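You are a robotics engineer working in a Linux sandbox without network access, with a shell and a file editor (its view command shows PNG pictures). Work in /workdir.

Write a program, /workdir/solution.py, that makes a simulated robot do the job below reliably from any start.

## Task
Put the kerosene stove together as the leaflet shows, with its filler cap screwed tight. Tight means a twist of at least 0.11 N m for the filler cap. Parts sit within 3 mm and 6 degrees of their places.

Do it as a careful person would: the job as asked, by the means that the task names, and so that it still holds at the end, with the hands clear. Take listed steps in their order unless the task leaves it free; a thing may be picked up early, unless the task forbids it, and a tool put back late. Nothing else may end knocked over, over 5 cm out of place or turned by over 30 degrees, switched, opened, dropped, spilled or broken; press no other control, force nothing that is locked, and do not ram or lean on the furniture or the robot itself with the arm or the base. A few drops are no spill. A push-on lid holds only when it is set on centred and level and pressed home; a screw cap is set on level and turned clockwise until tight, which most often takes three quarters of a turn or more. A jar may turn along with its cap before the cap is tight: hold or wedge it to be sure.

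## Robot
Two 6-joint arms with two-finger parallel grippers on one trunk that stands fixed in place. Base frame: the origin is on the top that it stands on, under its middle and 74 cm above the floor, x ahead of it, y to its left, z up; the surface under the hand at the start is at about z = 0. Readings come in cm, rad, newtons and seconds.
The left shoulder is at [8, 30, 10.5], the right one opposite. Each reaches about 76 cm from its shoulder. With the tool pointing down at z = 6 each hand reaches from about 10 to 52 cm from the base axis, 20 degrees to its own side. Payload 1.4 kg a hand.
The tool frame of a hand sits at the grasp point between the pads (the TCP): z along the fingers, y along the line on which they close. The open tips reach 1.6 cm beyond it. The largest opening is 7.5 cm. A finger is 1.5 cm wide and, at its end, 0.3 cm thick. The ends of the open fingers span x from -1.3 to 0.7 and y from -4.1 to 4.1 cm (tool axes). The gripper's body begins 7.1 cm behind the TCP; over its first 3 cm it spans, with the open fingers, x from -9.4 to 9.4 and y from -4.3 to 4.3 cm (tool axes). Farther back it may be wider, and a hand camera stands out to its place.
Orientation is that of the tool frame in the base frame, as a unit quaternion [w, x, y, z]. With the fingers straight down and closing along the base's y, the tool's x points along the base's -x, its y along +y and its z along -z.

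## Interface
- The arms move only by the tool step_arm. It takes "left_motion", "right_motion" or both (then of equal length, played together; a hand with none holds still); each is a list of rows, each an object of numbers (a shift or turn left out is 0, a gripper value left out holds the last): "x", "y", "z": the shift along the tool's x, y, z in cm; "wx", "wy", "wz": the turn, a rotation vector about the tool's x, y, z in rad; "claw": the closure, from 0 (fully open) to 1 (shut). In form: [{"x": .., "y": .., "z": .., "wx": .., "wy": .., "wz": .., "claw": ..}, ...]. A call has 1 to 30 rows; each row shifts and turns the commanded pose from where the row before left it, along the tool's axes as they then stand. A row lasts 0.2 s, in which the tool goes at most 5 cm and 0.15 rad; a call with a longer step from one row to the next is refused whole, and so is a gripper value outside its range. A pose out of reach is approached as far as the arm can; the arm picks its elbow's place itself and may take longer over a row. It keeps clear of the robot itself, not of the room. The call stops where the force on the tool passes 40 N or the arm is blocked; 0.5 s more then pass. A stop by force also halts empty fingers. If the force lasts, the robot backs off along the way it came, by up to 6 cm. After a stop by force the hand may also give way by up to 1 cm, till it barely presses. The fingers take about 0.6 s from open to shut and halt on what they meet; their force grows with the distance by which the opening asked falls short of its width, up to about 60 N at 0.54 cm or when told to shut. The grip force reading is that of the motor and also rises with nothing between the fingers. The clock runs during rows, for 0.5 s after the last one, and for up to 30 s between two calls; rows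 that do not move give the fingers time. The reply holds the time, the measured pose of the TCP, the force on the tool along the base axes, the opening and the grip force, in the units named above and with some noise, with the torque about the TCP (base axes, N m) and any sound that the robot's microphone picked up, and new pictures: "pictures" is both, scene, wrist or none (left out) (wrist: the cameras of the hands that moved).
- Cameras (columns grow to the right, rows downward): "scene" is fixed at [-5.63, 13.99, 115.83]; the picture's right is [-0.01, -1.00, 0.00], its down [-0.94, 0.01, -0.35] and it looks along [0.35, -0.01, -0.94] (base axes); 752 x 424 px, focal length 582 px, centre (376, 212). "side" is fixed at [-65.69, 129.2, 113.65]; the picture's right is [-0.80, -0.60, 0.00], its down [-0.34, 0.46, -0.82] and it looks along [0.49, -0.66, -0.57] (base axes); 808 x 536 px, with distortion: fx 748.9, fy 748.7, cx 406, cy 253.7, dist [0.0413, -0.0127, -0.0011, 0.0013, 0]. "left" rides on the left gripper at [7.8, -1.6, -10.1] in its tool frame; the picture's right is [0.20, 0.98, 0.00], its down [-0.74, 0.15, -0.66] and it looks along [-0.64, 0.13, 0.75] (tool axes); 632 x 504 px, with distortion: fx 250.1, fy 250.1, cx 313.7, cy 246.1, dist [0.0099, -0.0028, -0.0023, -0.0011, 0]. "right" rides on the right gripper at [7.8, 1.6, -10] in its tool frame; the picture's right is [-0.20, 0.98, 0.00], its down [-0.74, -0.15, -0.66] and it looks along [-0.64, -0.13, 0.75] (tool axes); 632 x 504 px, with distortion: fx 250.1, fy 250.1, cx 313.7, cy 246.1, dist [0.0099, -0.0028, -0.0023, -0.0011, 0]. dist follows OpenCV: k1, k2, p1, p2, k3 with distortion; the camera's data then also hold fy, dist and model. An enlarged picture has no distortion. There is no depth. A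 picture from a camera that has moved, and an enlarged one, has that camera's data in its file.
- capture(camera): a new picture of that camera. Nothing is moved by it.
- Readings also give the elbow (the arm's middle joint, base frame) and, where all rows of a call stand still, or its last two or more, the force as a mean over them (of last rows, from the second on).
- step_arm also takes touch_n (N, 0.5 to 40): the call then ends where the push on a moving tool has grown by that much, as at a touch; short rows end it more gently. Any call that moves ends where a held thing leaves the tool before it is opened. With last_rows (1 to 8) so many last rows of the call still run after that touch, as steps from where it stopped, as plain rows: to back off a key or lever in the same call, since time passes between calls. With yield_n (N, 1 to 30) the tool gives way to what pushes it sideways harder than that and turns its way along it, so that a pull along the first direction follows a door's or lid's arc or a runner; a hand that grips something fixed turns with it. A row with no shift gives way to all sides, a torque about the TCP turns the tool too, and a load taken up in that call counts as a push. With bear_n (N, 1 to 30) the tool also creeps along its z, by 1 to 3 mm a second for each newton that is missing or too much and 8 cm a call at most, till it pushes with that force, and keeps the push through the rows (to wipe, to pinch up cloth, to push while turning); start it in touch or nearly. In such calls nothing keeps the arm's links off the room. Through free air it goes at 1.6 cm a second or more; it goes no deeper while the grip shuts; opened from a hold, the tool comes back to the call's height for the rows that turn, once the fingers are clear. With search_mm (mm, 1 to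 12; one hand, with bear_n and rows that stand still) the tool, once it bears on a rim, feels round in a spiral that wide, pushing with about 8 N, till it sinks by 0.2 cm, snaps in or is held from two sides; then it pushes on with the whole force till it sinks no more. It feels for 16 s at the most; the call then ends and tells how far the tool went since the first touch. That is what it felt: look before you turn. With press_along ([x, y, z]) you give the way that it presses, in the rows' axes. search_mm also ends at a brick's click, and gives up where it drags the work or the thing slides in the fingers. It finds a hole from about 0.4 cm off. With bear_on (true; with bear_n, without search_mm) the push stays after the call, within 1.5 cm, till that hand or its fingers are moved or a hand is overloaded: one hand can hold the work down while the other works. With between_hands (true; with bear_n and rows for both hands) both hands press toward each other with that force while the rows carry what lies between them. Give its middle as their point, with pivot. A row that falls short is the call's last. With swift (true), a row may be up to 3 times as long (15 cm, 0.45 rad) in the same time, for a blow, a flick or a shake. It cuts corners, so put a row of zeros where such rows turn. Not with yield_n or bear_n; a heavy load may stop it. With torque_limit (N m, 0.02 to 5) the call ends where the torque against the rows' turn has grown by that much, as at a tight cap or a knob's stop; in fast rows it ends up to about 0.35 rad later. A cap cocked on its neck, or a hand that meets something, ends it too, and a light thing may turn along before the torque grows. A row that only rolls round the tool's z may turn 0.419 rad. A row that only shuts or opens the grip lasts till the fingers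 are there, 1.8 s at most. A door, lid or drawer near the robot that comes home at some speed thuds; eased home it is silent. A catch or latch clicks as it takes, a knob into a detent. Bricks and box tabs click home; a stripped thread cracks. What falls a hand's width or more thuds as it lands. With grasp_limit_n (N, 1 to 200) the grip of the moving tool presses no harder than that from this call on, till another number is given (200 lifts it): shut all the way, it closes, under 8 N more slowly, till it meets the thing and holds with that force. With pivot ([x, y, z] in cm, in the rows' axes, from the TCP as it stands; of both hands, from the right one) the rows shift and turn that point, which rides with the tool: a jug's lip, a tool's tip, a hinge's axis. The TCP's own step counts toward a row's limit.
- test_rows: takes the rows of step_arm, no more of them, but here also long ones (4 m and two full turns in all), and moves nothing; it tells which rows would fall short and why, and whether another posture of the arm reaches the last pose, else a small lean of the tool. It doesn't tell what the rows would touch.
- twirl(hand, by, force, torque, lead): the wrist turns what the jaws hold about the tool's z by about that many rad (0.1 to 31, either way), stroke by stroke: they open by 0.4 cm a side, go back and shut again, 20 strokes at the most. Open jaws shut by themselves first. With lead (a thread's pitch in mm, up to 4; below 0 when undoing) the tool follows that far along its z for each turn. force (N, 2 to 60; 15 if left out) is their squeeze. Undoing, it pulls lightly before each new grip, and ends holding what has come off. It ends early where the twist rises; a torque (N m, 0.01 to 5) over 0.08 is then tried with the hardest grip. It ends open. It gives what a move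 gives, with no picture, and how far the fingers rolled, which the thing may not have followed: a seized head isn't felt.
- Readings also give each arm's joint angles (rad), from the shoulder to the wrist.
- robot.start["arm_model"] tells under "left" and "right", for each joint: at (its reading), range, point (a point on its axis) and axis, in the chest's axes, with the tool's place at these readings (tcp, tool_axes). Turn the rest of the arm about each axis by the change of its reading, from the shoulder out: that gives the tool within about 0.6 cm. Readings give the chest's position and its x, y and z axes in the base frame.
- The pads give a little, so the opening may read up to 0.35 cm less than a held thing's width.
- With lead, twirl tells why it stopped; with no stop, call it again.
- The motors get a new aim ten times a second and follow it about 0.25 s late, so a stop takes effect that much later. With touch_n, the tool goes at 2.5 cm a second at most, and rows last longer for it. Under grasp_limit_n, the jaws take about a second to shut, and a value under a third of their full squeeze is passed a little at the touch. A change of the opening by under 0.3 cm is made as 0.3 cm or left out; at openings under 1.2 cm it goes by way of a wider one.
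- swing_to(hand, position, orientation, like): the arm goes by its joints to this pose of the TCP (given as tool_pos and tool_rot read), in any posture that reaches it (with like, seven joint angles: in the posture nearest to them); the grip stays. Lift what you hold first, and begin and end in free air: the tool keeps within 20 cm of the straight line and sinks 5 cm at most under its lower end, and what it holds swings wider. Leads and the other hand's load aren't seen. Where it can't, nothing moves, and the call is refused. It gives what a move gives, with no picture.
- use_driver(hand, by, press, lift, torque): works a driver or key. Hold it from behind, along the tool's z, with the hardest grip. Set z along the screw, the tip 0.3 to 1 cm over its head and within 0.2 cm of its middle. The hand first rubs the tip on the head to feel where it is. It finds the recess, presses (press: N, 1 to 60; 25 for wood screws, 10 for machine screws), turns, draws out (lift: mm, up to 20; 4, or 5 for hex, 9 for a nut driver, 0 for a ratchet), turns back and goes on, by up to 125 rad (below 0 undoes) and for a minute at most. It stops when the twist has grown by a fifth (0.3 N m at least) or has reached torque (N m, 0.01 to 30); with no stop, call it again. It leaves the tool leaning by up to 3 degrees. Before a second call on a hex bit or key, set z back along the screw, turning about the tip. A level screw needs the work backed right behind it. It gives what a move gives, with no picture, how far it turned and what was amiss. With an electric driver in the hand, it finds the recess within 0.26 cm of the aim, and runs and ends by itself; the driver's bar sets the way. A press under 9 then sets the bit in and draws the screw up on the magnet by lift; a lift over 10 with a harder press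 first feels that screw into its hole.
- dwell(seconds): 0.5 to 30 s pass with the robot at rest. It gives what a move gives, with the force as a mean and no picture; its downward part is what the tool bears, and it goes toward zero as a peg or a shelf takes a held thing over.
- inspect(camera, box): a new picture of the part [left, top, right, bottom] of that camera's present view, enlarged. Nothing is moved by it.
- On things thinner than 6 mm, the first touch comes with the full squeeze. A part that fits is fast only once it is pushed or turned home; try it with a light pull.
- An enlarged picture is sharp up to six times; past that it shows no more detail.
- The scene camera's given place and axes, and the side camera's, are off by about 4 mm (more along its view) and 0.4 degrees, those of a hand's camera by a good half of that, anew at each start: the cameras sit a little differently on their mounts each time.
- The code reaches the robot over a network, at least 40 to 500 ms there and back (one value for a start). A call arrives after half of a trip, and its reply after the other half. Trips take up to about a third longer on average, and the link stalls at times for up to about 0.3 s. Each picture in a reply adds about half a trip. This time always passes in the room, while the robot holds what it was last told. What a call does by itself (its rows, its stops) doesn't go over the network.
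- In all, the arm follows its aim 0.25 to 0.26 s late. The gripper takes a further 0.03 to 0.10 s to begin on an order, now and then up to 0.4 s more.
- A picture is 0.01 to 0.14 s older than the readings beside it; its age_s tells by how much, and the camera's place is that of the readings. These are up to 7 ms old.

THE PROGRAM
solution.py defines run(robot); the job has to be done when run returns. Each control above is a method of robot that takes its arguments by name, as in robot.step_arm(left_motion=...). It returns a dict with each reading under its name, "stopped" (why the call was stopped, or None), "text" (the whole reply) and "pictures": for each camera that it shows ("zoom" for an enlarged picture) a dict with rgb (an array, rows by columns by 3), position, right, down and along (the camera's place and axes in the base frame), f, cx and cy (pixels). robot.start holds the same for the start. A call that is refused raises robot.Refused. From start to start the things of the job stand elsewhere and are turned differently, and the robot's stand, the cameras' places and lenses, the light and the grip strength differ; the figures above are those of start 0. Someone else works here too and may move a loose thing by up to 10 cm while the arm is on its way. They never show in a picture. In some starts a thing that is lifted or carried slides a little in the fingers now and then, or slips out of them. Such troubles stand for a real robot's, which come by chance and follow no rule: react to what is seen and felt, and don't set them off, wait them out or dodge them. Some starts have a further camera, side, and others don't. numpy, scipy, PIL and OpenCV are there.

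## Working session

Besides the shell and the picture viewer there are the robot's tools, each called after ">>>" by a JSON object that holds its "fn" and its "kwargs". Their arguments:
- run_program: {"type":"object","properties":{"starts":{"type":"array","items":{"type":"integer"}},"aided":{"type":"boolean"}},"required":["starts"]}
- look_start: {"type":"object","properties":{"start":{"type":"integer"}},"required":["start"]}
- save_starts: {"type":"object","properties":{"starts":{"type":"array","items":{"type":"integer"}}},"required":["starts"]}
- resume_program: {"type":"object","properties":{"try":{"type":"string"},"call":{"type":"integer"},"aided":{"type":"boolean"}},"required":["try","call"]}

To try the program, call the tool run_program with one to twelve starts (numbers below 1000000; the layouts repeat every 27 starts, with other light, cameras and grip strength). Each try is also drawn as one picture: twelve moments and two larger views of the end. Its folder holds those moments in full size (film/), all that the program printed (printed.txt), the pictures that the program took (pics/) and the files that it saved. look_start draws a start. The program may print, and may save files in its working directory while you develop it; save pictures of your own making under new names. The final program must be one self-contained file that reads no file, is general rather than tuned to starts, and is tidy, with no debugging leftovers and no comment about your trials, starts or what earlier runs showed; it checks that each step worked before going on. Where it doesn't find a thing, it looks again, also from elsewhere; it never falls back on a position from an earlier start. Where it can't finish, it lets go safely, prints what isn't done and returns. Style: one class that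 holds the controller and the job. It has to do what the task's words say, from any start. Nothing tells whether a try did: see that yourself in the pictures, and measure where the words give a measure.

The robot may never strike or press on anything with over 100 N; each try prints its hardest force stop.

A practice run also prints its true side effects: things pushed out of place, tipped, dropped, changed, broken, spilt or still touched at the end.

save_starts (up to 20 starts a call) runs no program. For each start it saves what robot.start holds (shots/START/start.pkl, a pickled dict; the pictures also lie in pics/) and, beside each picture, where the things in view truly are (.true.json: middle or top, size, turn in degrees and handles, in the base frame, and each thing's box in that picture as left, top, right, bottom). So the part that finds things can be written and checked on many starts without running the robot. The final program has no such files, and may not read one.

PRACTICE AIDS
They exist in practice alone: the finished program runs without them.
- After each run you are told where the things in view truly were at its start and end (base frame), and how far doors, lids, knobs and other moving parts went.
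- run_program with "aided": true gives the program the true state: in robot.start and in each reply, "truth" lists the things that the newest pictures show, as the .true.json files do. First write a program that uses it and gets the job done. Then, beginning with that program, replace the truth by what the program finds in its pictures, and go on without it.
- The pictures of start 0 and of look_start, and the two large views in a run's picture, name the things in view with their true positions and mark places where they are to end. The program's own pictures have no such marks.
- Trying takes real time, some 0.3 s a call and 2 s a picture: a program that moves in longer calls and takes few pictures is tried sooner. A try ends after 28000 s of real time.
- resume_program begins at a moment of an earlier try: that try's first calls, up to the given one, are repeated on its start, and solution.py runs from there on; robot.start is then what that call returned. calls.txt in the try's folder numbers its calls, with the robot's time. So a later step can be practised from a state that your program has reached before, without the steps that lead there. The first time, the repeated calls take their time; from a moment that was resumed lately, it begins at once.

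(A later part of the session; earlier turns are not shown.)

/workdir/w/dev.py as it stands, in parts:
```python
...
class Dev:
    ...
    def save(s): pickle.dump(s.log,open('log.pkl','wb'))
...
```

View /tmp/ends2.png

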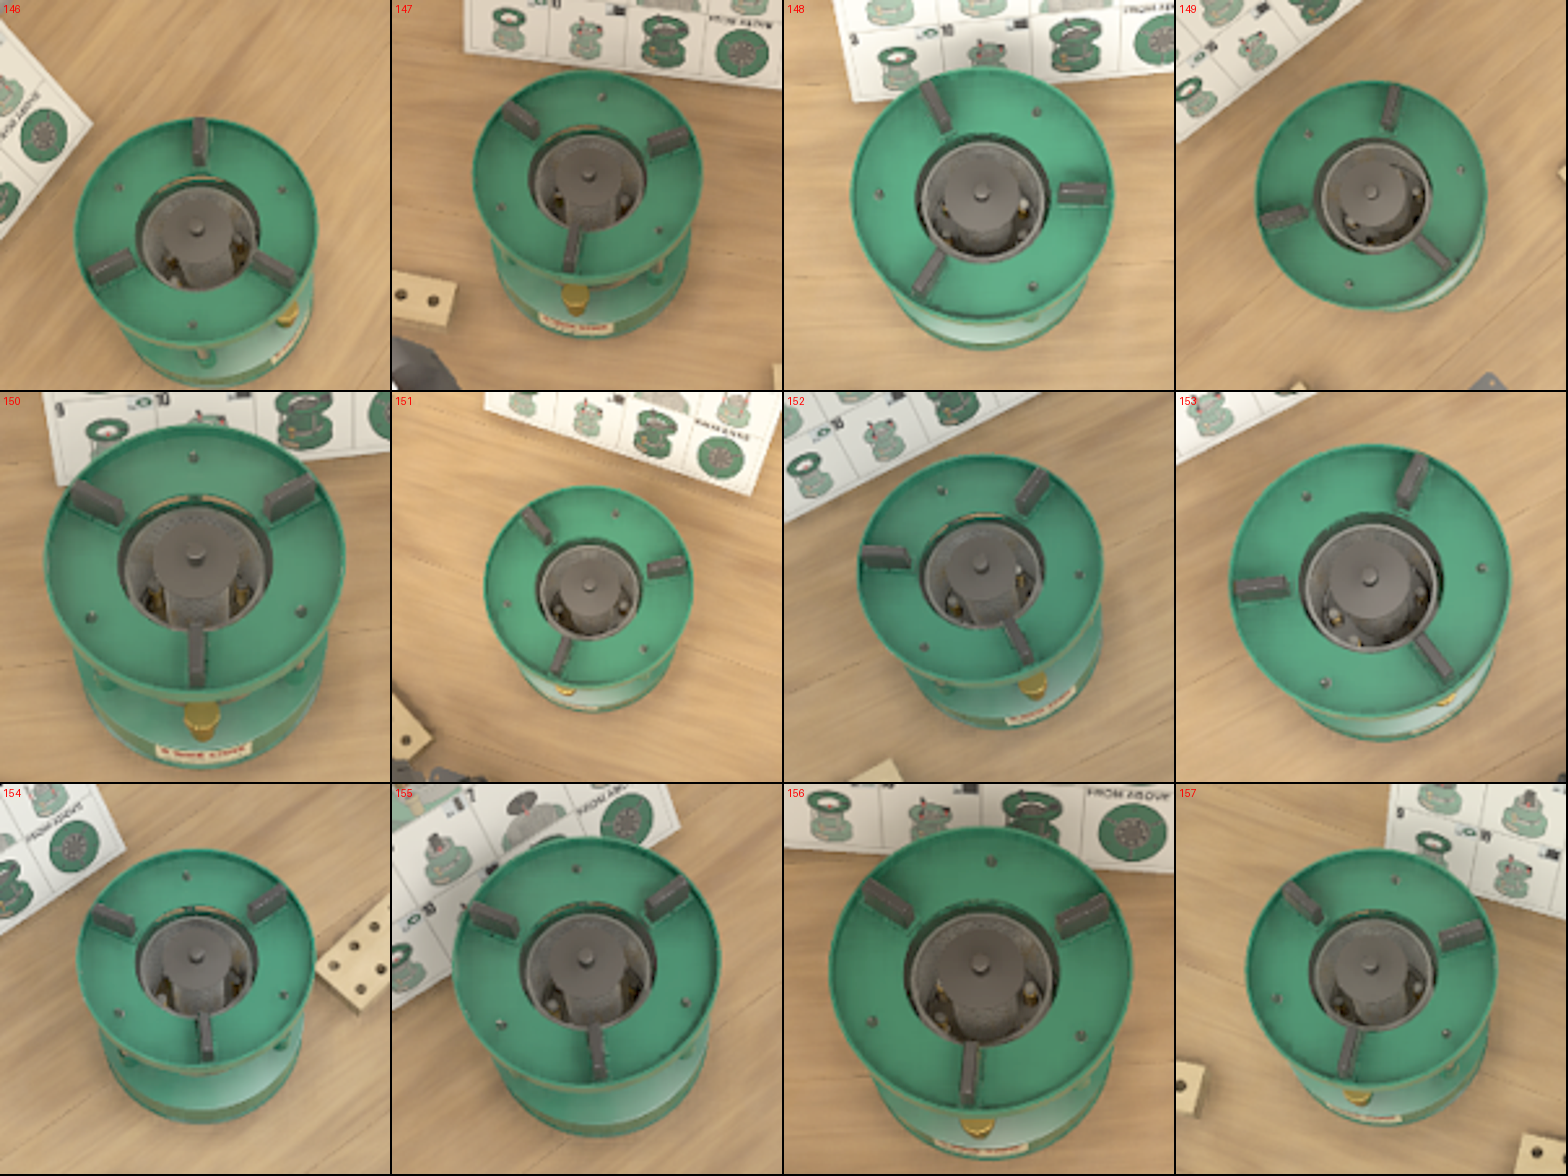

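```bash
cd /workdir/w; for s in 146 147 148 149 150 151 152 153 154 155 156 157; do echo -n "$s scene pics: "; ls ../runs/037_start$s/pics | grep 'scene.png' | sed 's/_scene.png//' | tr '\n' ' '; echo; done; grep -n "def screw" -A48 ../solution.py; grep -n "def survey" -A32 ../solution.py; grep -n "def mount" -A50 ../solution.py
```

```text
146 scene pics: 000 007 
147 scene pics: 000 007 039 162 352 423 546 628 744 761 
148 scene pics: 000 007 
149 scene pics: 000 007 534 660 
150 scene pics: 000 007 039 
151 scene pics: 000 007 512 
152 scene pics: 000 007 
153 scene pics: 000 007 
154 scene pics: 000 007 329 540 
155 scene pics: 000 007 
156 scene pics: 000 007 039 
157 scene pics: 000 007 297 447 492 561 615 698 
2163:    def screw(self, job):
2164-        """Turns the cap clockwise, stroke by stroke, until it resists three times running."""
2165-        arm, cap, grip = job.arm, self.cap, job.grip
2166-        height = CAP_LOOSE
2167-
2168-        def tool(yaw, rise=0.0):
2169-            return self.pose(self.tank) @ shift(*FILLER, height + rise) @ turn(2, yaw) @ grip.pose
2170-
2171-        def yaw_now(near):
2172-            across = self.pose(arm.hand, self.tank)[:2, 1]
2173-            return near + (np.arctan2(-across[0], across[1]) - near + np.pi) % (2 * np.pi) - np.pi
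2174-
2175-        across = grip.pose[:2, 1]
2176-        grip = Record(**{**vars(grip), "pose": turn(2, -np.arctan2(-across[0], across[1])) @ grip.pose})
2177-        start = yaw_now(0)
2178-        offsets = np.radians(np.arange(0, 181, 10))
2179-        usable = [np.cumprod(self.strain(arm, tool(start + sign * offsets), (0,), grip.release, [cap]) < 8).sum()
2180-                  for sign in (-1, 1)]
2181-        low = start - offsets[max(usable[0] - 1, 1)]
2182-        high = min(start + offsets[max(usable[1] - 1, 0)], low + np.pi)
2183-        turned, stops = 0.0, []
2184-        while turned < 25:
2185-            while start > low + 0.15:
2186-                stroke = [tool(yaw, -0.15) for yaw in np.linspace(start, low, int((start - low) / 0.3) + 2)[1:]]
2187-                try:
2188-                    self.glide(arm, stroke, 0.5, free=False, push=WEIGHTS["cap"], torque_limit=CAP_TORQUE)
2189-                    turned, start = turned + start - low, low
2190-                except Stopped as stop:
2191-                    if "torque" not in str(stop):
2192-                        raise
2193-                    turned, start = turned + start - yaw_now(start), yaw_now(start)
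2194-                    stops.append(turned)
2195-                if len(stops) > 2 and stops[-1] - stops[-3] < 0.3:
2196-                    job.target = shift(*FILLER, CAP_TIGHT)
2197-                    return
2198-            self.set_fingers(arm, grip.release)
2199-            arm.held = None
2200-            self.put(cap, self.tank, shift(*FILLER, height), (0.03, 0.03, 0, 0.04, 0.04, 0.2))
2201-            start = high
2202-            self.glide(arm, [tool(yaw) for yaw in np.linspace(low, high, 12)[1:]], 0.85)
2203-            view = self.hand_view(arm)
2204-            self.see(view, self.tank, extras=JOGGED[:2])
2205-            self.see(view, cap)
2206-            height = self.pose(cap, self.tank)[2, 3]
2207-            self.settle(arm, arm.hand, tool(high), (0.02, 0.02, 0.2, 0.08, 0.08, 0.12))
2208-            self.set_fingers(arm, 0)
2209-        raise Trouble("the cap does not get tight")
2210-
2211-    def mount(self, things, seats):
1894:    def survey(self, suspect=None):
1895-        """Checks in the scene camera's picture that the loose things are where they were, and seeks the others.
1896-
1897-        The suspect is a thing that a hand has missed; every third time, it is left to the hands to seek it.
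1898-        """
1899-        view = self.scene_view()
1900-        if self.table is None:
1901-            self.learn_table(view)
1902-        for thing in filter(self.known, self.loose):
1903-            stands = thing.parent is None and not self.is_lying(thing)
1904-            if thing is suspect:
1905-                thing.failures += 1
1906-                if not (stands and thing.failures % 3
1907-                        and self.see(view, thing, 0.5, 0.2, whole=True, extras=JOGGED[:2])):
1908-                    self.lose(thing)
1909-            elif stands and self.has_gone(view, thing):
1910-                self.lose(thing)
1911-        for thing in self.loose:
1912-            if thing.base is None and (thing is not suspect or thing.failures % 3):
1913-                self.find(view, thing)
1914-
1915-    def stations(self, thing):
1916-        """Where to look for a thing: around where it last was, or else first where the scene camera is blind."""
1917-        room = self.free_room()[::10, ::10]
1918-        places = np.insert(MAP_PLACES[::10, ::10][room > 1], 2, 0, 1)
1919-        if thing.last.any():
1920-            yield from [thing.last * (1, 1, 0.4)] * 3
1921-            odds = np.exp(-length(places - thing.last) / 15)
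1922-        else:
1923-            view = make_view(self.robot.start["pictures"]["scene"], self.scene)
1924-            pixels = project(view, apply(inverse(self.pose(self.scene)), places))
1925-            shown = in_picture(view, pixels, 15) & ~self.hidden(view, places)
1926-            odds = np.where(shown, 0.1, 1) * np.exp(-room[room > 1] / 15)
2211:    def mount(self, things, seats):
2212-        """Brings one of the things into one of the seats, or to a spot on the way there."""
2213-        job = self.plan(things, seats)
2214-        final = job.seat in seats
2215-        for arm in self.arms:
2216-            if arm is not job.arm:
2217-                self.park(arm)
2218-        if not job.arm.held:
2219-            self.take(job)
2220-        self.set_in(job)
2221-        if job.thing is self.cap and final:
2222-            self.screw(job)
2223-        self.let_go(job)
2224-        if final:
2225-            job.thing.seat = job.seat
2226-        elif job.thing.kind in RODS and self.is_lying(job.thing):
2227-            self.lose(job.thing)
2228-        for arm in self.arms:
2229-            arm.shunned = []
2230-        for thing in self.loose:
2231-            thing.failures = 0
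2232-
2233-    def put_down(self, arm):
2234-        """The last resort for a held part: lowers it as far as there is room and lets go of it."""
2235-        stand, joints = self.pose(arm.foot), self.true_joints(arm)
2236-        postures = np.array([raised(stand, joints, -depth) for depth in np.arange(0, 35, 0.3)])
2237-        clear = np.cumprod(self.gaps(arm, postures, self.in_hand(arm, arm.opening + 1), [arm.body, arm.held]) > 0.2)
2238-        with suppress(Trouble):
2239-            self.move(arm, [self.readings_for(arm, postures[:max(clear.sum(), 1)])], 0.4, free=False)
2240-        self.set_fingers(arm, arm.opening + 1)
2241-        self.lose(arm.held)
2242-        arm.held = None
2243-
2244-    def withdraw(self, arm):
2245-        """Takes an arm out of the way; one that holds a part stays over the table."""
2246-        aside = PARKED[arm.side]
2247-        if arm.held:
2248-            postures = np.array([np.r_[share * aside[0], TUCKED[1:]] for share in np.linspace(0.35, -0.15, 6)])
2249-            aside = postures[np.minimum(self.inset(tool_pose(arm.stand, postures)[:, :3, 3]), 10).argmax()]
2250-        for _ in range(3):
2251-            with suppress(Trouble):
2252-                self.lift(arm, 4)
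2253-            with suppress(Trouble):
2254-                return self.travel(arm, aside + self.offsets(arm))
2255-
2256-    def recover(self, trouble):
2257-        """Draws the arms back, keeping what they still hold, and looks where things are now."""
2258-        for arm in self.arms:
2259-            if self.is_parked(arm):
2260-                continue
2261-            self.hand_view(arm)
```

```bash
cd /workdir/w; cat pv.py; cat solution_dev.py; cat dr.py
```

```text
import sys,cv2,numpy as np
from px import *
run=sys.argv[1]; L=calls(run); ims=[]
for n in map(int,sys.argv[2:]):
    for c in L[n][2]['pictures']:
        im=cv2.imread(picfile(run,n,c)); im=cv2.resize(im,(632,504)); cv2.putText(im,f'{n} {c}',(5,20),0,.7,(0,0,255),2); ims.append(im)
while len(ims)%3: ims.append(ims[0]*0)
cv2.imwrite('/tmp/m.png',np.vstack([np.hstack(ims[i:i+3]) for i in range(0,len(ims),3)]))
import sys,time,traceback; sys.path.insert(0,'/workdir/w')
from stove import *
from px import Proxy
np.set_printoptions(suppress=True,linewidth=200)
def run(robot):
    so=sys.stdout; sys.stdout=open('log.txt','w')
    import shutil; shutil.copy('/workdir/w/stove.py','stove_used.py')
    b=StoveBuilder(Proxy(robot))
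    try: b.build()
    except Exception: traceback.print_exc(file=sys.stdout); so.write('EXCEPTION\n')
    finally: print('cpu',time.process_time()); sys.stdout.flush(); sys.stdout=so
import re,sys
for s in sys.argv[2:]:
    out='## '+s+' '; seek=0; dips=0; prev=None
    for l in open(f'/workdir/runs/{sys.argv[1]}_start{s}/log.txt'):
        m=re.match(r'\[(\d+)\]',l); n=m and m[1]; w=l.split(); t=None
        if 'SEEK' in l: seek+=1
        if ' dip ' in l: dips+=1
        if '=====' in l:
            m=re.search(r'===== (\w+).* (l|r)\w+ ([\d.]+) tilt ([-\d.]+)',l); t=f" {m[1][:4]}:{m[2]}{float(m[3]):.0f}/{m[4]}"+('>' if 'RELAY' in l else '')
        elif 'DROP' in l: t=f' DROP{n}'
        elif 'seated' in l: t=f' ok{dips if dips>1 else ""}'+('' if 'True' in l else '?')+';'; dips=0
        elif 'TROUBLE' in l or 'Error' in l or 'Stopped' in l or 'Not in place' in l:
            if 'left the tool' in l and 'DROP' in prev: continue
            t=f' [{n} '+re.sub(r'\[\d+\]|stopped in row \d+ \(\w+ hand\): |; the commanded.*|TEXT step_arm|TROUBLE |the ','',l.strip())[:38].strip()+']'
        if t and re.sub(r'\d','',t)!=re.sub(r'\d','',prev or ''): out+=(f' s{seek}' if seek else '')+t; seek=0; prev=t
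    print(out[:1300])
```

```bash
cd /workdir/w; cat > rec.py <<'E'
import glob,re,sys,numpy as np
from PIL import Image,ImageDraw
ev=[(147,162),(147,352),(147,423),(147,546),(147,628),(147,744),(147,761),(149,534),(149,660),(151,512),(154,329),(154,540),(157,297),(157,447),(157,492),(157,561),(157,615),(157,698)]
for part,evs in enumerate((ev[:10],ev[10:])):
    tiles=[]
    for s,n in evs:
        d=f'/workdir/runs/037_start{s}/pics'
        ps=sorted((int(re.search(r'/(\d+)_\w+.png',q)[1]),q) for q in glob.glob(d+'/*.png'))
        h=[q for k,q in ps if k<n and ('left' in q or 'right' in q)][-1]
        t=Image.new('RGB',(930,305))
        t.paste(Image.open(h).convert('RGB').resize((378,302)),(0,0)); t.paste(Image.open(f'{d}/{n:03d}_scene.png').convert('RGB').resize((540,302)),(380,0))
        ImageDraw.Draw(t).text((3,3),f'{s} {h.split("/")[-1]} / {n}',fill=(255,0,0)); tiles.append(t)
    m=Image.new('RGB',(1860,305*((len(tiles)+1)//2)))
    for i,t in enumerate(tiles): m.paste(t,(930*(i%2),305*(i//2)))
    m.save(f'/tmp/rec{part}.png')
E
python3 rec.py
```

```text
(no output)
```

View /tmp/rec0.png

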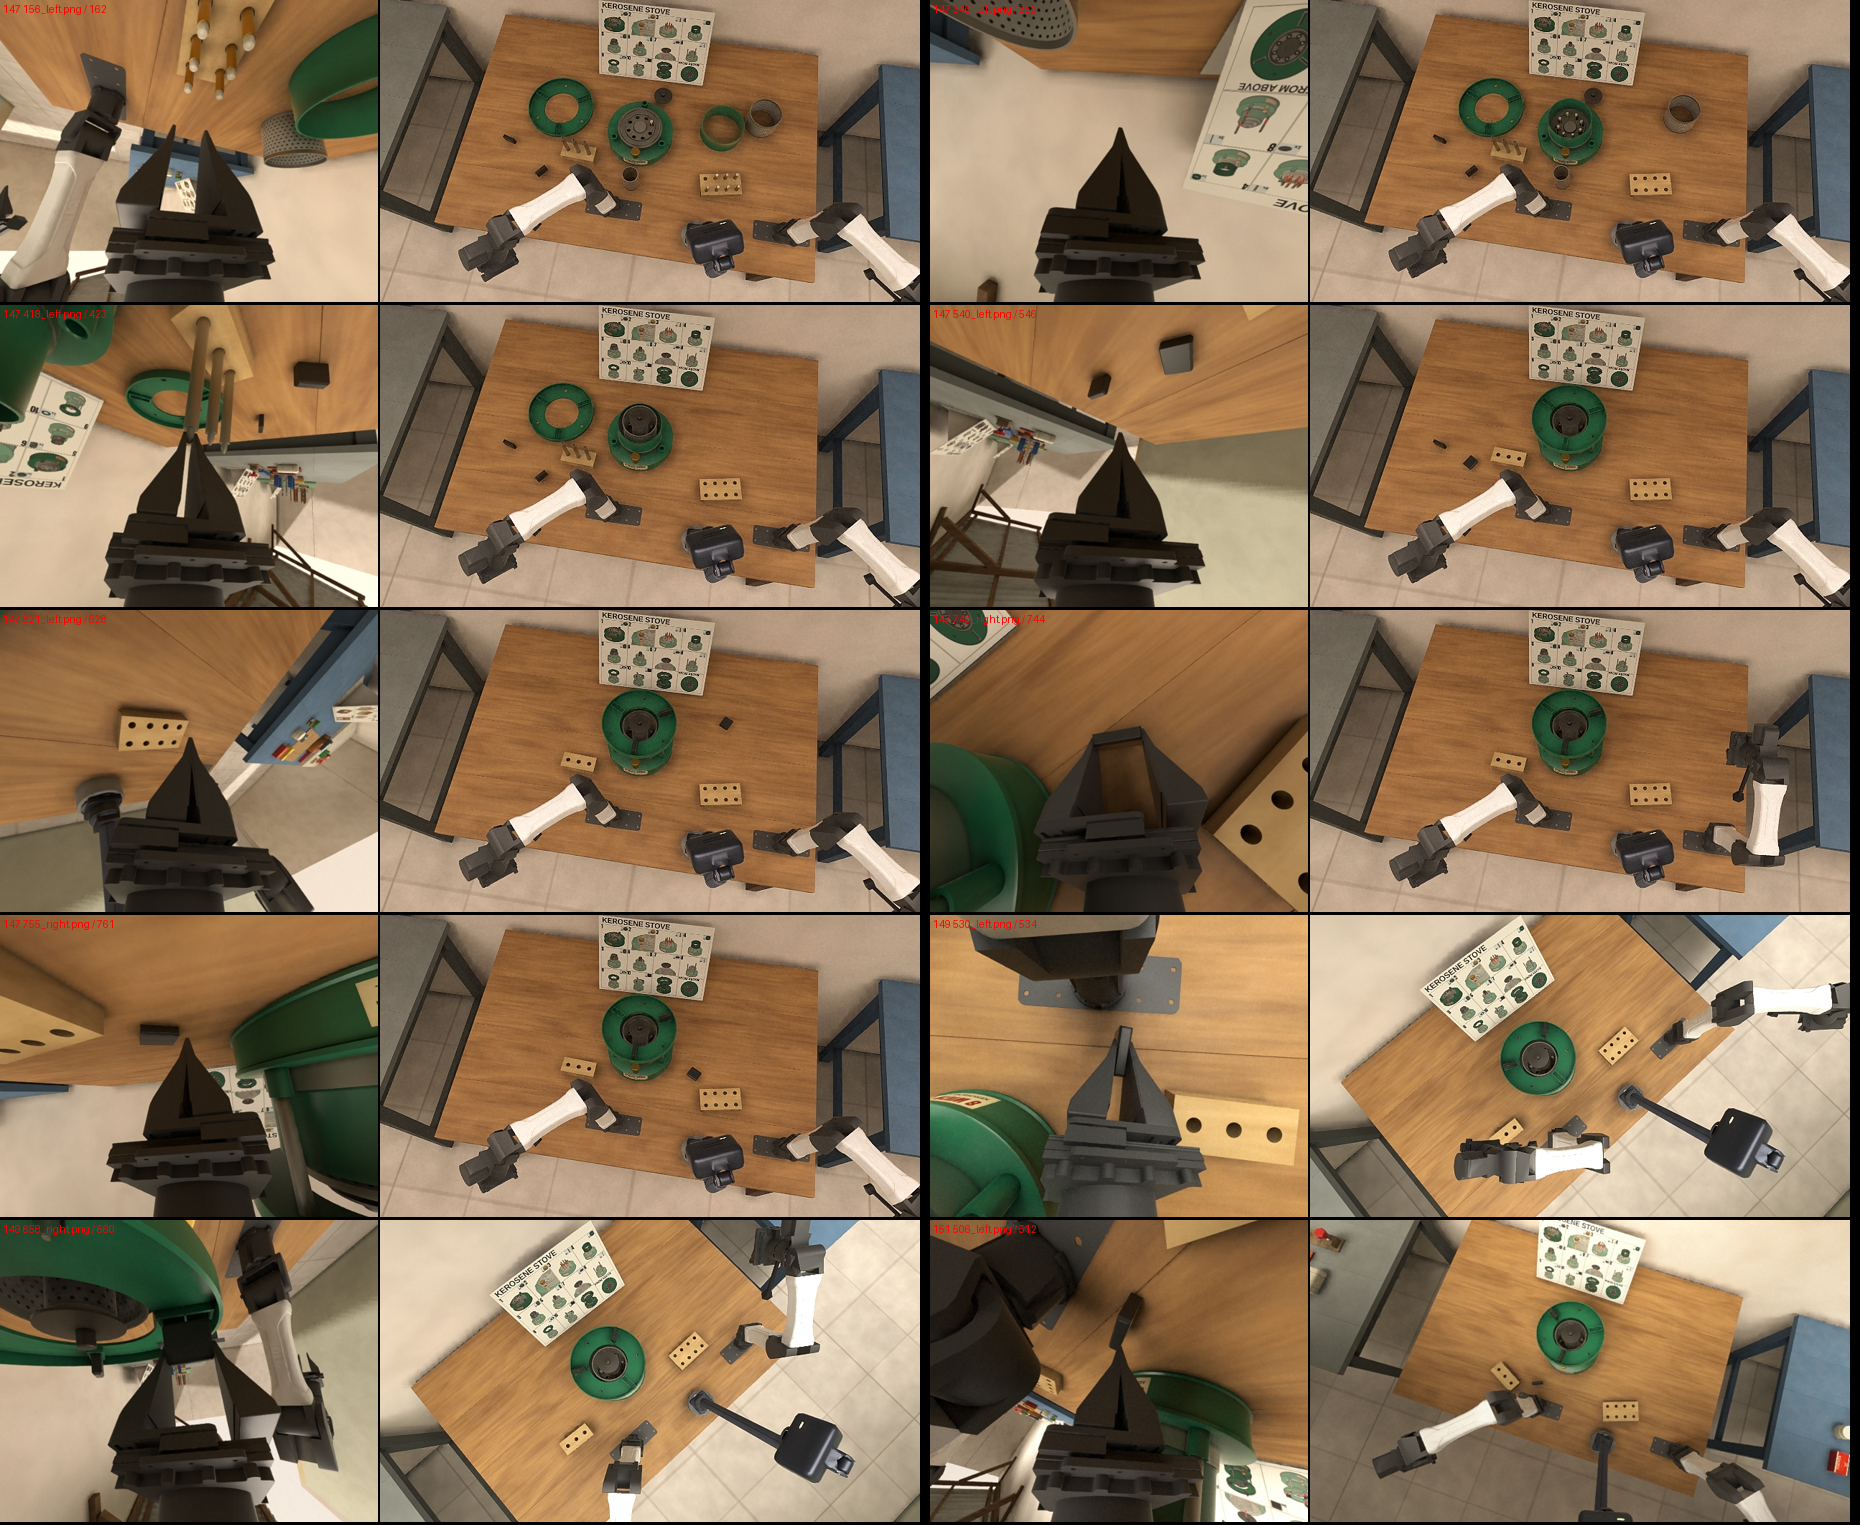

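View /tmp/rec1.png

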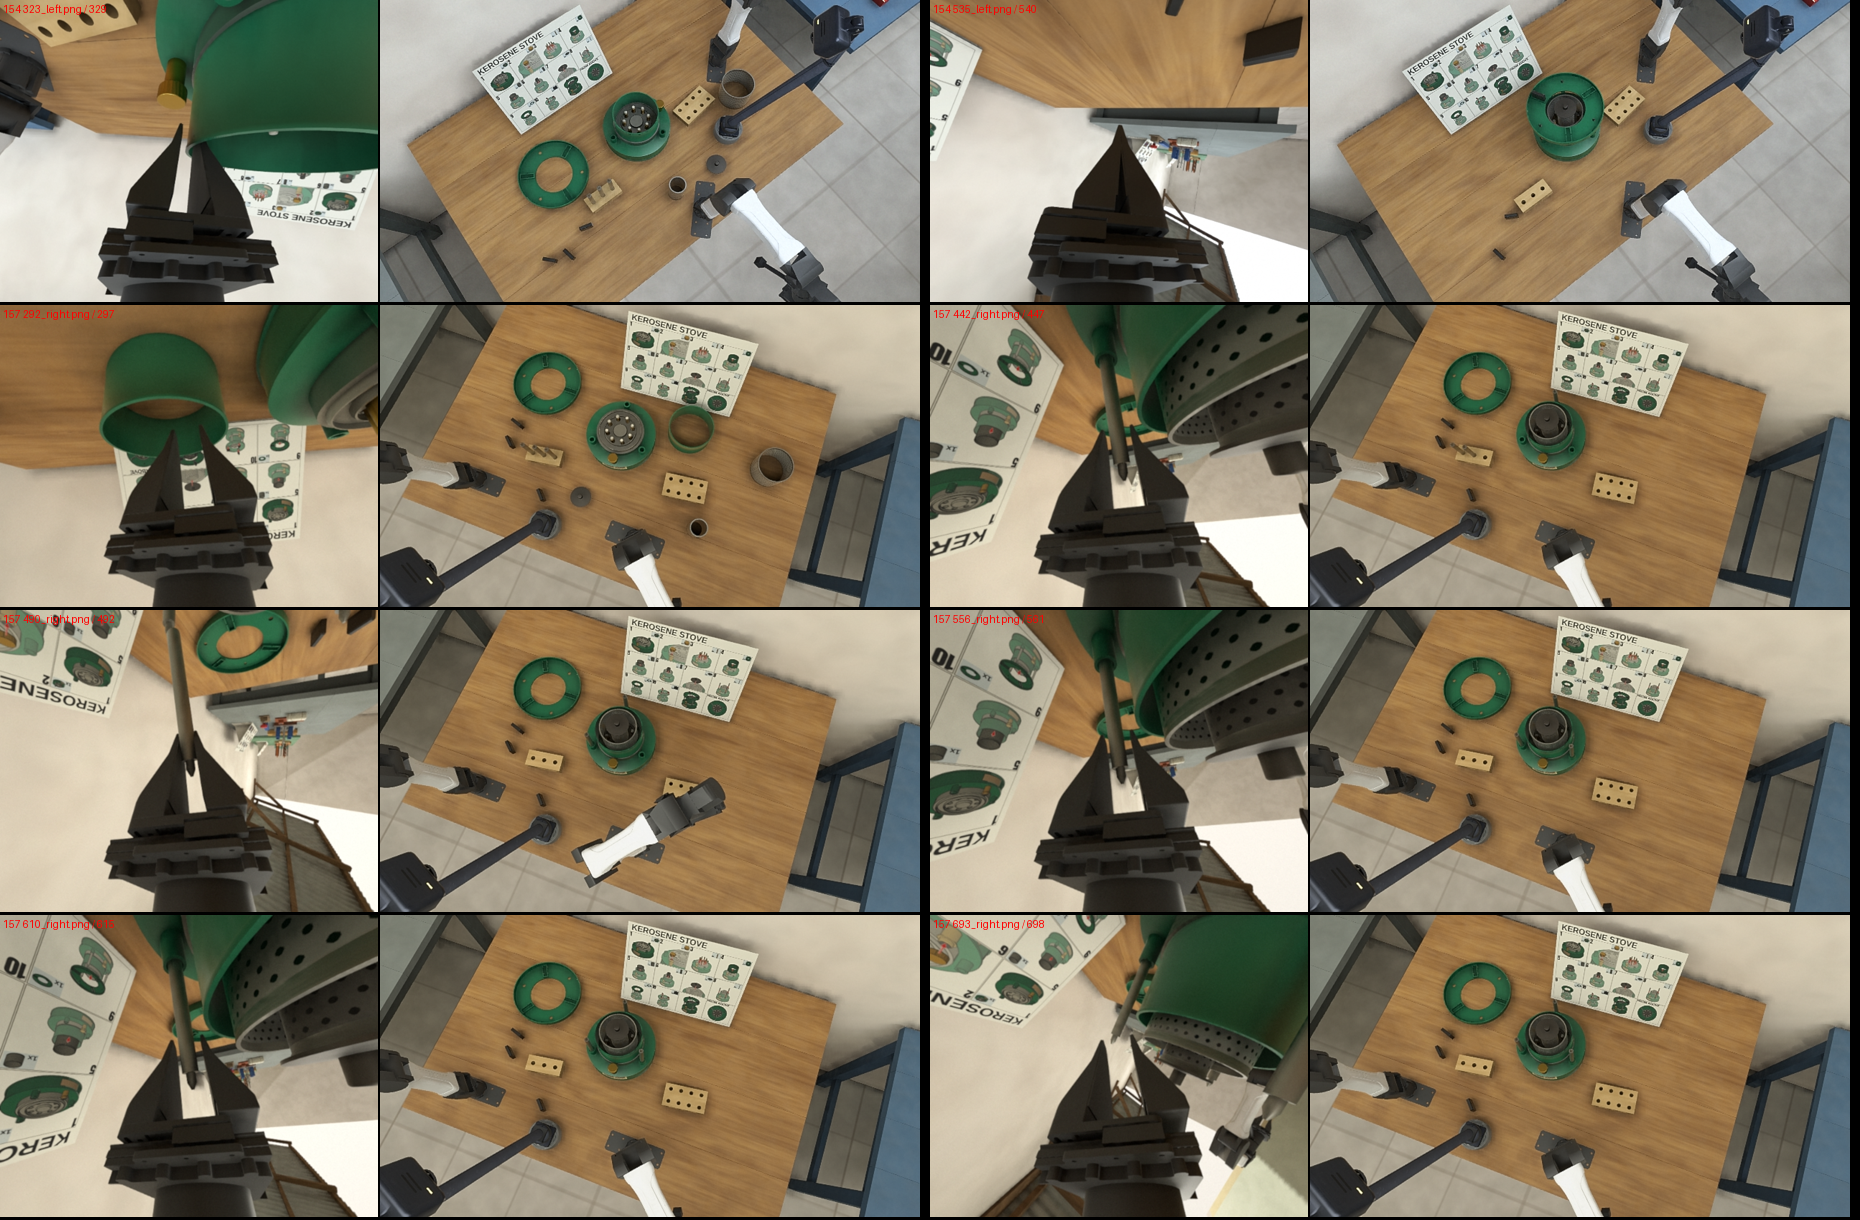

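```bash
cd /workdir/w; cp solution_dev.py ../solution.py; grep -n "def let_go" -A42 stove.py; grep -n "def is_seated" -A40 stove.py
```

```text
2165:    def let_go(self, job):
2166-        """Opens the fingers, draws back and checks that the part sits as it should."""
2167-        arm, thing, seat = job.arm, job.thing, job.seat
2168-        felt = -self.miss(thing, self.above_seat(job, 0))[5]
2169-        self.set_fingers(arm, job.grip.release)
2170-        arm.held = None
2171-        self.put(thing, seat.parent, job.target, (0.02, 0.02, 0.02, 0.05, 0.05, 0.1) if seat.parent else ON_TABLE)
2172-        self.lift(arm, self.rise(thing, self.pose(thing), job.grip))
2173-        eyes = []
2174-        for tolerance in (0.55, 0.55, 0.8):
2175-            view = self.hand_view(arm)
2176-            self.see_holder(view, seat.parent)
2177-            seen = self.see(view, thing, 0.35, extras=ASKEW)
2178-            self.note("seated", to_step(inverse(job.target) @ self.pose(thing, seat.parent)) * 10, "felt", felt * 10, seen)
2179-            if not seat.parent or (seen and self.sits(thing, job.target, tolerance)):
2180-                return
2181-            eyes.append(self.pose(arm.camera)[:3, 3])
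2182-            with suppress(NoWay):
2183-                self.travel(arm, self.viewpoint(arm, self.middle(thing), 0.6, eyes, [thing]))
2184-        raise Trouble(f"the {thing.kind} does not sit in its place", None if seen else thing)
2185-
2186-    def screw(self, job):
2187-        """Turns the cap clockwise, stroke by stroke, until it resists three times running."""
2188-        arm, cap, grip = job.arm, self.cap, job.grip
2189-        height = CAP_LOOSE
2190-
2191-        def tool(yaw, rise=0.0):
2192-            return self.pose(self.tank) @ shift(*FILLER, height + rise) @ turn(2, yaw) @ grip.pose
2193-
2194-        def yaw_now(near):
2195-            across = self.pose(arm.hand, self.tank)[:2, 1]
2196-            return near + (np.arctan2(-across[0], across[1]) - near + np.pi) % (2 * np.pi) - np.pi
2197-
2198-        across = grip.pose[:2, 1]
2199-        grip = Record(**{**vars(grip), "pose": turn(2, -np.arctan2(-across[0], across[1])) @ grip.pose})
2200-        start = yaw_now(0)
2201-        offsets = np.radians(np.arange(0, 181, 10))
2202-        usable = [np.cumprod(self.strain(arm, tool(start + sign * offsets), (0,), grip.release, [cap]) < 8).sum()
2203-                  for sign in (-1, 1)]
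2204-        low = start - offsets[max(usable[0] - 1, 1)]
2205-        high = min(start + offsets[max(usable[1] - 1, 0)], low + np.pi)
2206-        self.note("stroke", np.degrees([low, start, high]))
2207-        turned, stops = 0.0, []
```

>>> {"fn": "run_program", "kwargs": {"starts": [157,143]}}

```text
start 157: the program ran to its end; ended at 1037 s after 692 calls; force stops 0; side effects: none; picture: runs/038_start157/film.png
truly, at the start (base frame, cm): stove tank middle [38.2, -12.7, 5.2], turned -82.0 degrees; wick tube middle [25.5, -35.1, 4.0], turned -82.0 degrees; wick tube middle [26.0, -38.6, 4.0], turned -82.0 degrees; wick tube middle [26.5, -42.2, 4.0], turned -82.0 degrees; wick tube middle [27.0, -45.8, 4.0], turned -82.0 degrees; wick tube middle [29.9, -34.5, 4.0], turned -82.0 degrees; wick tube middle [30.4, -38.1, 4.0], turned -82.0 degrees; wick tube middle [30.9, -41.6, 4.0], turned -82.0 degrees; wick tube middle [31.4, -45.2, 4.0], turned -82.0 degrees; draught drum middle [45.2, -40.5, 3.9], turned -80.0 degrees; wide burner sleeve middle [45.1, -65.4, 4.9], turned -61.0 degrees; narrow burner sleeve middle [16.4, -47.9, 5.7], turned -129.0 degrees; flame spreader middle [13.0, -7.2, 1.5], turned 98.0 degrees; stove leg middle [21.3, 14.1, 8.3], turned -81.0 degrees; stove leg middle [22.0, 10.2, 8.3], turned -81.0 degrees; stove leg middle [22.6, 6.2, 8.3], turned -81.0 degrees
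truly, at the end (base frame, cm): stove tank middle [38.2, -12.6, 5.2], turned -82.0 degrees; wick tube middle [37.1, -16.8, 9.4], turned -82.0 degrees; wick tube middle [36.0, -9.0, 9.4], turned 25.0 degrees; wick tube middle [40.3, -16.4, 9.4], turned -21.0 degrees; wick tube middle [39.3, -8.6, 9.4], turned 52.0 degrees; wick tube middle [41.9, -10.5, 9.4], turned -51.0 degrees; wick tube middle [42.4, -13.7, 9.4], turned -84.0 degrees; wick tube middle [34.1, -11.6, 9.4], turned 56.0 degrees; wick tube middle [34.5, -14.9, 9.4], turned -5.0 degrees; draught drum middle [38.4, -12.6, 12.7], turned -44.0 degrees; wide burner sleeve middle [38.2, -12.7, 13.7], turned 22.0 degrees; narrow burner sleeve middle [38.3, -12.7, 14.5], turned -60.0 degrees; flame spreader middle [38.4, -12.6, 20.8], turned 28.0 degrees; stove leg middle [32.0, -4.8, 13.7], turned -85.0 degrees; stove leg middle [34.5, -21.9, 13.7], turned -140.0 degrees; stove leg middle [48.1, -11.2, 13.7], turned 20.0 degrees

start 143: the program ran to its end; ended at 1050 s after 521 calls; force stops 0; side effects: none; picture: runs/038_start143/film.png
truly, at the start (base frame, cm): stove tank middle [34.0, 20.4, 5.2], turned -94.0 degrees; wick tube middle [10.1, -1.1, 4.0], turned -80.0 degrees; wick tube middle [10.7, -4.6, 4.0], turned -80.0 degrees; wick tube middle [11.4, -8.2, 4.0], turned -80.0 degrees; wick tube middle [12.0, -11.7, 4.0], turned -80.0 degrees; wick tube middle [14.4, -0.3, 4.0], turned -80.0 degrees; wick tube middle [15.0, -3.9, 4.0], turned -80.0 degrees; wick tube middle [15.7, -7.4, 4.0], turned -80.0 degrees; wick tube middle [16.3, -10.9, 4.0], turned -80.0 degrees; draught drum middle [35.2, -7.9, 3.9], turned -70.0 degrees; wide burner sleeve middle [38.3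, -29.1, 4.9], turned 139.0 degrees; narrow burner sleeve middle [9.4, 12.1, 5.7], turned -81.0 degrees; flame spreader middle [15.2, 21.3, 1.5], turned -87.0 degrees; stove leg middle [16.8, 45.8, 8.3], turned -74.0 degrees; stove leg middle [18.0, 42.0, 8.3], turned -74.0 degrees; stove leg middle [19.1, 38.2, 8.3], turned -74.0 degrees
truly, at the end (base frame, cm): stove tank middle [34.0, 20.4, 5.2], turned -94.0 degrees; wick tube middle [35.9, 24.2, 9.4], turned -38.0 degrees; wick tube middle [32.5, 24.5, 9.4], turned -4.0 degrees; wick tube middle [37.8, 18.5, 9.4], turned -1.0 degrees; wick tube middle [32.0, 16.6, 9.4], turned -18.0 degrees; wick tube middle [29.9, 19.1, 9.4], turned -49.0 degrees; wick tube middle [35.3, 16.4, 9.4], turned -53.0 degrees; wick tube middle [38.0, 21.8, 9.4], turned 28.0 degrees; wick tube middle [30.1, 22.3, 9.4], turned -18.0 degrees; draught drum middle [34.0, 20.4, 12.7], turned -46.0 degrees; wide burner sleeve middle [34.0, 20.4, 13.7], turned -134.0 degrees; narrow burner sleeve middle [34.1, 20.4, 14.5], turned -53.0 degrees; flame spreader middle [34.1, 20.4, 20.8], turned -151.0 degrees; stove leg middle [44.0, 19.7, 13.7], turned -172.0 degrees; stove leg middle [28.4, 12.1, 13.7], turned -109.0 degrees; stove leg middle [29.6, 29.4, 13.7], turned -140.0 degrees
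```

```bash
cd /workdir/w; cp final_v2.py ../solution.py; python3 dr.py 038 157 143
```

```text
## 157  cap:r6/0.6 ok; wick:r2/0.35 ok; wick:r2/0.35 ok; wick:r2/0.35 ok; wick:r2/0.2 ok; wick:r2/0.35 ok; wick:r2/0.2 ok; wick:r2/0.2 ok; wick:r2/0.35 ok; drum:r2/0.5 ok2; wide:r3/0.65 ok2; narr:r3/0.65 ok; spre:r2/0.5 ok; leg:r3/0.65 [355 a place is out of right arm's reach] leg:l3/0.65 ok2; leg:r6/0.65 [406 leg cannot be set in as it is held] leg:r1/0.65 ok; leg:r4/0.65 [465 a place is out of right arm's reach] leg:r6/0.65 [536 a place is out of right arm's reach] leg:r6/0.65 ok9; plat:r5/0.85 ok; supp:r5/0.65 ok2; supp:r4/0.65 ok2; supp:r5/0.65 ok2;
## 143  s11 cap:l4/0 ok; wick:l2/0.2 ok; wick:l2/0.35 ok; wick:l3/0.35 ok; wick:l3/0.35 ok; wick:l2/0.2 ok; wick:l2/0.2 ok; wick:l3/0.35 ok; wick:l3/0.65 ok; drum:l2/0.5 ok2; wide:r9/0.2> ok; wide:l3/0.65 ok2; narr:l3/0.65 ok; spre:l3/0.35 ok; leg:l3/0.65 ok; leg:l3/0.5 ok; leg:l3/0.5 ok; plat:l4/0.5 ok; supp:l3/0.65 ok2; supp:l3/0.65 ok2; supp:l5/0.65 ok2;
```

```bash
cd /workdir/w; awk '/===== leg/{f=1} f' ../runs/038_start157/log.txt | grep -v -E "^\[[0-9]+\] (see|fit)" | cut -c1-170 | head -60; echo ......; grep -n -E "dip|TROUBLE|=====|seated" ../runs/038_start157/log.txt | awk -F'[][]' '$2>=325 && $2<=610' | cut -c1-150 | head -60
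```

```text
[328] ===== leg right 3.24 tilt 0.65 w 1.4 t 510.0 
[330]   see plate True share 0.59 shown 0.99 sur 3 rank 0 [ 0.02 -0.02  0.01  0.27 -1.04 -2.06]
[330]   see leg rack True share 0.70 shown 0.75 sur 9 rank 0 [-0.01  0.02 -0.01  1.13  0.64  0.23]
[330]   see leg True share 0.78 shown 0.80 sur 0 rank 0 [-0.01  0.07  0.    0.14 -0.13 -0.12]
[331]   miss [-0.01  0.04  0.01 -0.08 -0.07  1.58]
[332]   miss [-0.04  0.07  0.02 -0.67 -0.29 -0.01]
[333] width 1.29 52.5 astray [-0.05  0.06  0.01  0.42  0.51 -0.31]
[334] lifted 4.5 5.68 1.29
[337]   SLIDE -0.1 0.64
[337]   see drum False share 0.16 shown 0.11 sur 3 rank 0 [-0.03 -0.05  0.    1.78 -1.29  0.36]
[337]   see wide sleeve False share 0.19 shown 0.17 sur 5 rank 0 [-0.06 -0.01 -0.    0.01 -2.7  -0.  ]
[337]   see spreader False share 0.11 shown 0.62 sur 3 rank 0 [ 0.03  0.03  0.   -0.85  0.23  1.14]
[337]   see tank True share 0.64 shown 0.06 sur 22 rank 1 [-0.02  0.07 -0.08  1.74 12.36  0.34]
[337]   see leg True share 0.83 shown 0.41 sur 1 rank 1 [-0.2  -0.31  0.    4.94 -3.22  0.89]
[340]   SLIDE -0.1 0.93
[340]   see drum True share 0.70 shown 0.14 sur 7 rank 0 [-0.01 -0.01  0.02 -0.78  1.35  0.07]
[340]   see wide sleeve True share 0.72 shown 0.22 sur 1 rank 0 [ 0.03 -0.01  0.01  0.05  0.14  0.05]
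[340]   see spreader True share 0.84 shown 0.14 sur 2 rank 0 [ 0.01  0.01 -0.01 -0.02  0.52 -0.11]
[340]   see leg True share 0.98 shown 0.46 sur 4 rank 0 [ 0.23  0.35 -0.01 -2.79  1.49 -0.87]
[340]   miss [ 0.41 -0.1   0.   -0.69  4.22 -2.53]
[341]   miss [ 0.02 -0.03 -0.38 -1.5  -1.52 -3.65]
[342]   miss [ 0.05  0.   -0.48 -1.97 -0.36 -2.17]
[343]   miss [ 0.1  -0.22 -0.46  3.07  0.71  4.4 ]
[344]   miss [ 0.04  0.08 -0.51 -2.85 -0.39 -2.13]
[345]   miss [ 0.03  0.06 -0.47 -1.49 -0.33 -2.06]
[347] dip [ 0.06 -0.36 -0.43 -0.02 -1.69  3.12] F [-2.3, 0.1, -0.3]
[348] down [ 0.12 -0.11 -1.11  0.46 -0.66 -4.32] F [-3.1, 0.3, -3.8]
[349] WRIGGLE [ 0.15 -0.24 -1.08  0.24  0.44  1.11] F [9.0, 2.3, 3.2]
[350] down [ 0.14 -0.07 -1.33  0.23 -1.09 -2.6 ] F [3.9, 0.5, 1.4]
[351] down [ 0.15 -0.08 -1.39  0.64 -0.84 -6.03] F [-0.3, 0.3, 0.9]
[352] WRIGGLE [ 0.23 -0.29 -1.43  1.51  0.    1.85] F [6.1, 1.8, 0.8]
[353] down [ 0.22 -0.07 -1.67  0.   -0.27 -3.23] F [2.7, 0.7, 0.9]
[354] down [ 0.06 -0.11 -1.99 -0.12 -0.49  0.74] F [-3.1, -0.6, 1.3]
[355] TROUBLE a place is out of the right arm's reach
[370]   check tank 0.66 0.46 38.63
[370]   check plate 0.9 1.0 4.44
[370]   check wick rack 0.72 1.0 1.18
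[370]   check leg rack 0.67 0.92 1.25
[370]   check support 0.79 1.0 0.08
[370]   check support 0.76 1.0 0.1
[370]   check support 0.75 1.0 0.08
[370] ===== leg left 3.31 tilt 0.65 w 1.4 t 565.7 
[373]   see plate True share 0.74 shown 0.88 sur 3 rank 0 [ 0.03  0.03  0.03 -1.78 -1.2  -0.07]
[373]   see tank False share 0.40 shown 0.23 sur 19 rank 0 [ 0.02 -0.03 -0.42  0.37 -3.68  0.93]
[373]   see leg rack True share 0.74 shown 0.72 sur 1 rank 0 [-0.02  0.   -0.   -0.44  0.01  0.01]
[373]   see leg True share 0.80 shown 0.81 sur 0 rank 0 [-0.01  0.01  0.   -0.2  -0.01 -0.11]
[374]   miss [-0.05 -0.04 -0.02 -0.24 -0.41 -0.24]
[375] width 1.3 53.5 astray [ 0.01 -0.06  0.02  0.01 -0.45  0.29]
[376] lifted 4.5 5.84 1.29
[379]   SLIDE -0.1 1.0
[379]   see tank True share 0.65 shown 0.19 sur 33 rank 0 [ -0.09   0.     0.04  -0.64 -10.    -0.35]
[379]   see drum True share 0.53 shown 0.60 sur 13 rank 0 [-0.01 -0.1  -0.   -0.57 -0.69  0.32]
[379]   see wide sleeve True share 0.67 shown 0.53 sur 1 rank 0 [-0.02  0.01  0.    0.    0.1  -0.05]
[379]   see spreader True share 0.89 shown 0.39 sur 1 rank 0 [ 0.01 -0.04 -0.   -0.04 -0.   -0.04]
[379]   see leg False share 0.44 shown 0.51 sur 0 rank 0 [ 0.07 -0.01 -0.   -0.07 -0.01  0.22]
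[379]   see leg True share 0.81 shown 0.62 sur 1 rank 0 [ 0.07 -0.09  0.01  1.72  1.02  0.09]
[382]   SLIDE -0.0 1.04
[382]   see tank True share 0.57 shown 0.22 sur 10 rank 0 [ 0.03 -0.03  0.01 -0.82 -1.24 -0.04]
[382]   see drum True share 0.57 shown 0.62 sur 14 rank 0 [-0.04 -0.06  0.   -0.18 -0.78  0.17]
[382]   see wide sleeve True share 0.76 shown 0.51 sur 7 rank 0 [-0.05  0.04  0.01  0.08  0.01 -0.19]
......
409:[328] seated [-0.01  0.01 -0.   -0.36  0.36  0.23] felt 0.04 True
410:[328] ===== leg right 3.24 tilt 0.65 w 1.4 t 510.0 
435:[347] dip [ 0.06 -0.36 -0.43 -0.02 -1.69  3.12] F [-2.3, 0.1, -0.3]
443:[355] TROUBLE a place is out of the right arm's reach
451:[370] ===== leg left 3.31 tilt 0.65 w 1.4 t 565.7 
478:[387] dip [-0.28 -0.21  0.    0.71 -0.73  3.54] F [-1.0, 1.6, -1.6]
489:[393] seated [-0.08  0.11  0.    0.15  0.17  0.29] felt -1.05 True
490:[393] ===== leg right 5.57 tilt 0.65 w 1.4 t 597.5 
502:[406] TROUBLE the leg cannot be set in as it is held
510:[419] ===== leg right 1.1 tilt 0.65 w 1.4 t 630.5 
527:[428] dip [ 0.1  -0.51 -0.24  0.36 -0.05  2.51] F [-1.0, -0.1, -1.8]
538:[434] seated [ 0.01  0.04 -0.   -0.49 -0.62  0.06] felt -0.02 True
539:[434] ===== leg right 3.56 tilt 0.65 w 1.4 t 648.4 
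565:[450] dip [ 0.04 -0.38 -0.04  1.44 -1.9   0.05] F [-2.5, 0.2, -1.4]
577:[459] dip [ 0.16 -0.21 -0.99  0.15 -1.4  -7.17] F [2.2, -0.7, 4.9]
579:[461] dip [ 0.26 -0.23 -1.16 -3.32 -0.64  1.28] F [-1.2, -0.3, 0.7]
583:[465] TROUBLE a place is out of the right arm's reach
591:[479] ===== leg right 5.52 tilt 0.65 w 1.4 t 703.4 
616:[495] dip [ 0.   -0.22  0.03 -0.53 -1.   -6.38] F [-4.3, -0.8, -1.2]
618:[497] dip [ 0.02 -0.14 -0.27 -0.06 -2.41 -5.14] F [-0.7, -1.3, 1.7]
636:[513] dip [-0.12 -0.11 -0.53  0.83 -2.19 -4.65] F [0.3, 0.0, 3.0]
638:[515] dip [-0.12 -0.09 -0.5  -1.4  -2.87 -4.42] F [0.1, -0.8, 2.6]
656:[530] dip [ 0.23 -0.3  -0.34  0.15  1.59 -1.73] F [-4.2, -0.8, -3.1]
662:[536] TROUBLE a place is out of the right arm's reach
670:[551] ===== leg right 6.11 tilt 0.65 w 1.4 t 812.7 
694:[568] dip [ 0.07 -0.13 -0.11 -0.23 -0.28 -4.88] F [0.6, -0.2, 0.9]
705:[576] seated [ 0.12 -0.08  0.   -0.65  0.41  0.32] felt -0.16 True
706:[576] ===== plate right 4.57 tilt 0.85 w 5.95 t 848.7 
731:[595] dip [-0.01 -0.01 -0.04 -0.51  0.49 -0.78] F [0.4, -0.1, -0.3]
737:[599] seated [ 0.08 -0.1  -0.11  1.21  0.01 -0.58] felt 1.21 True
738:[599] ===== support right 5.1 tilt 0.65 w 4.3 t 889.4 
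```

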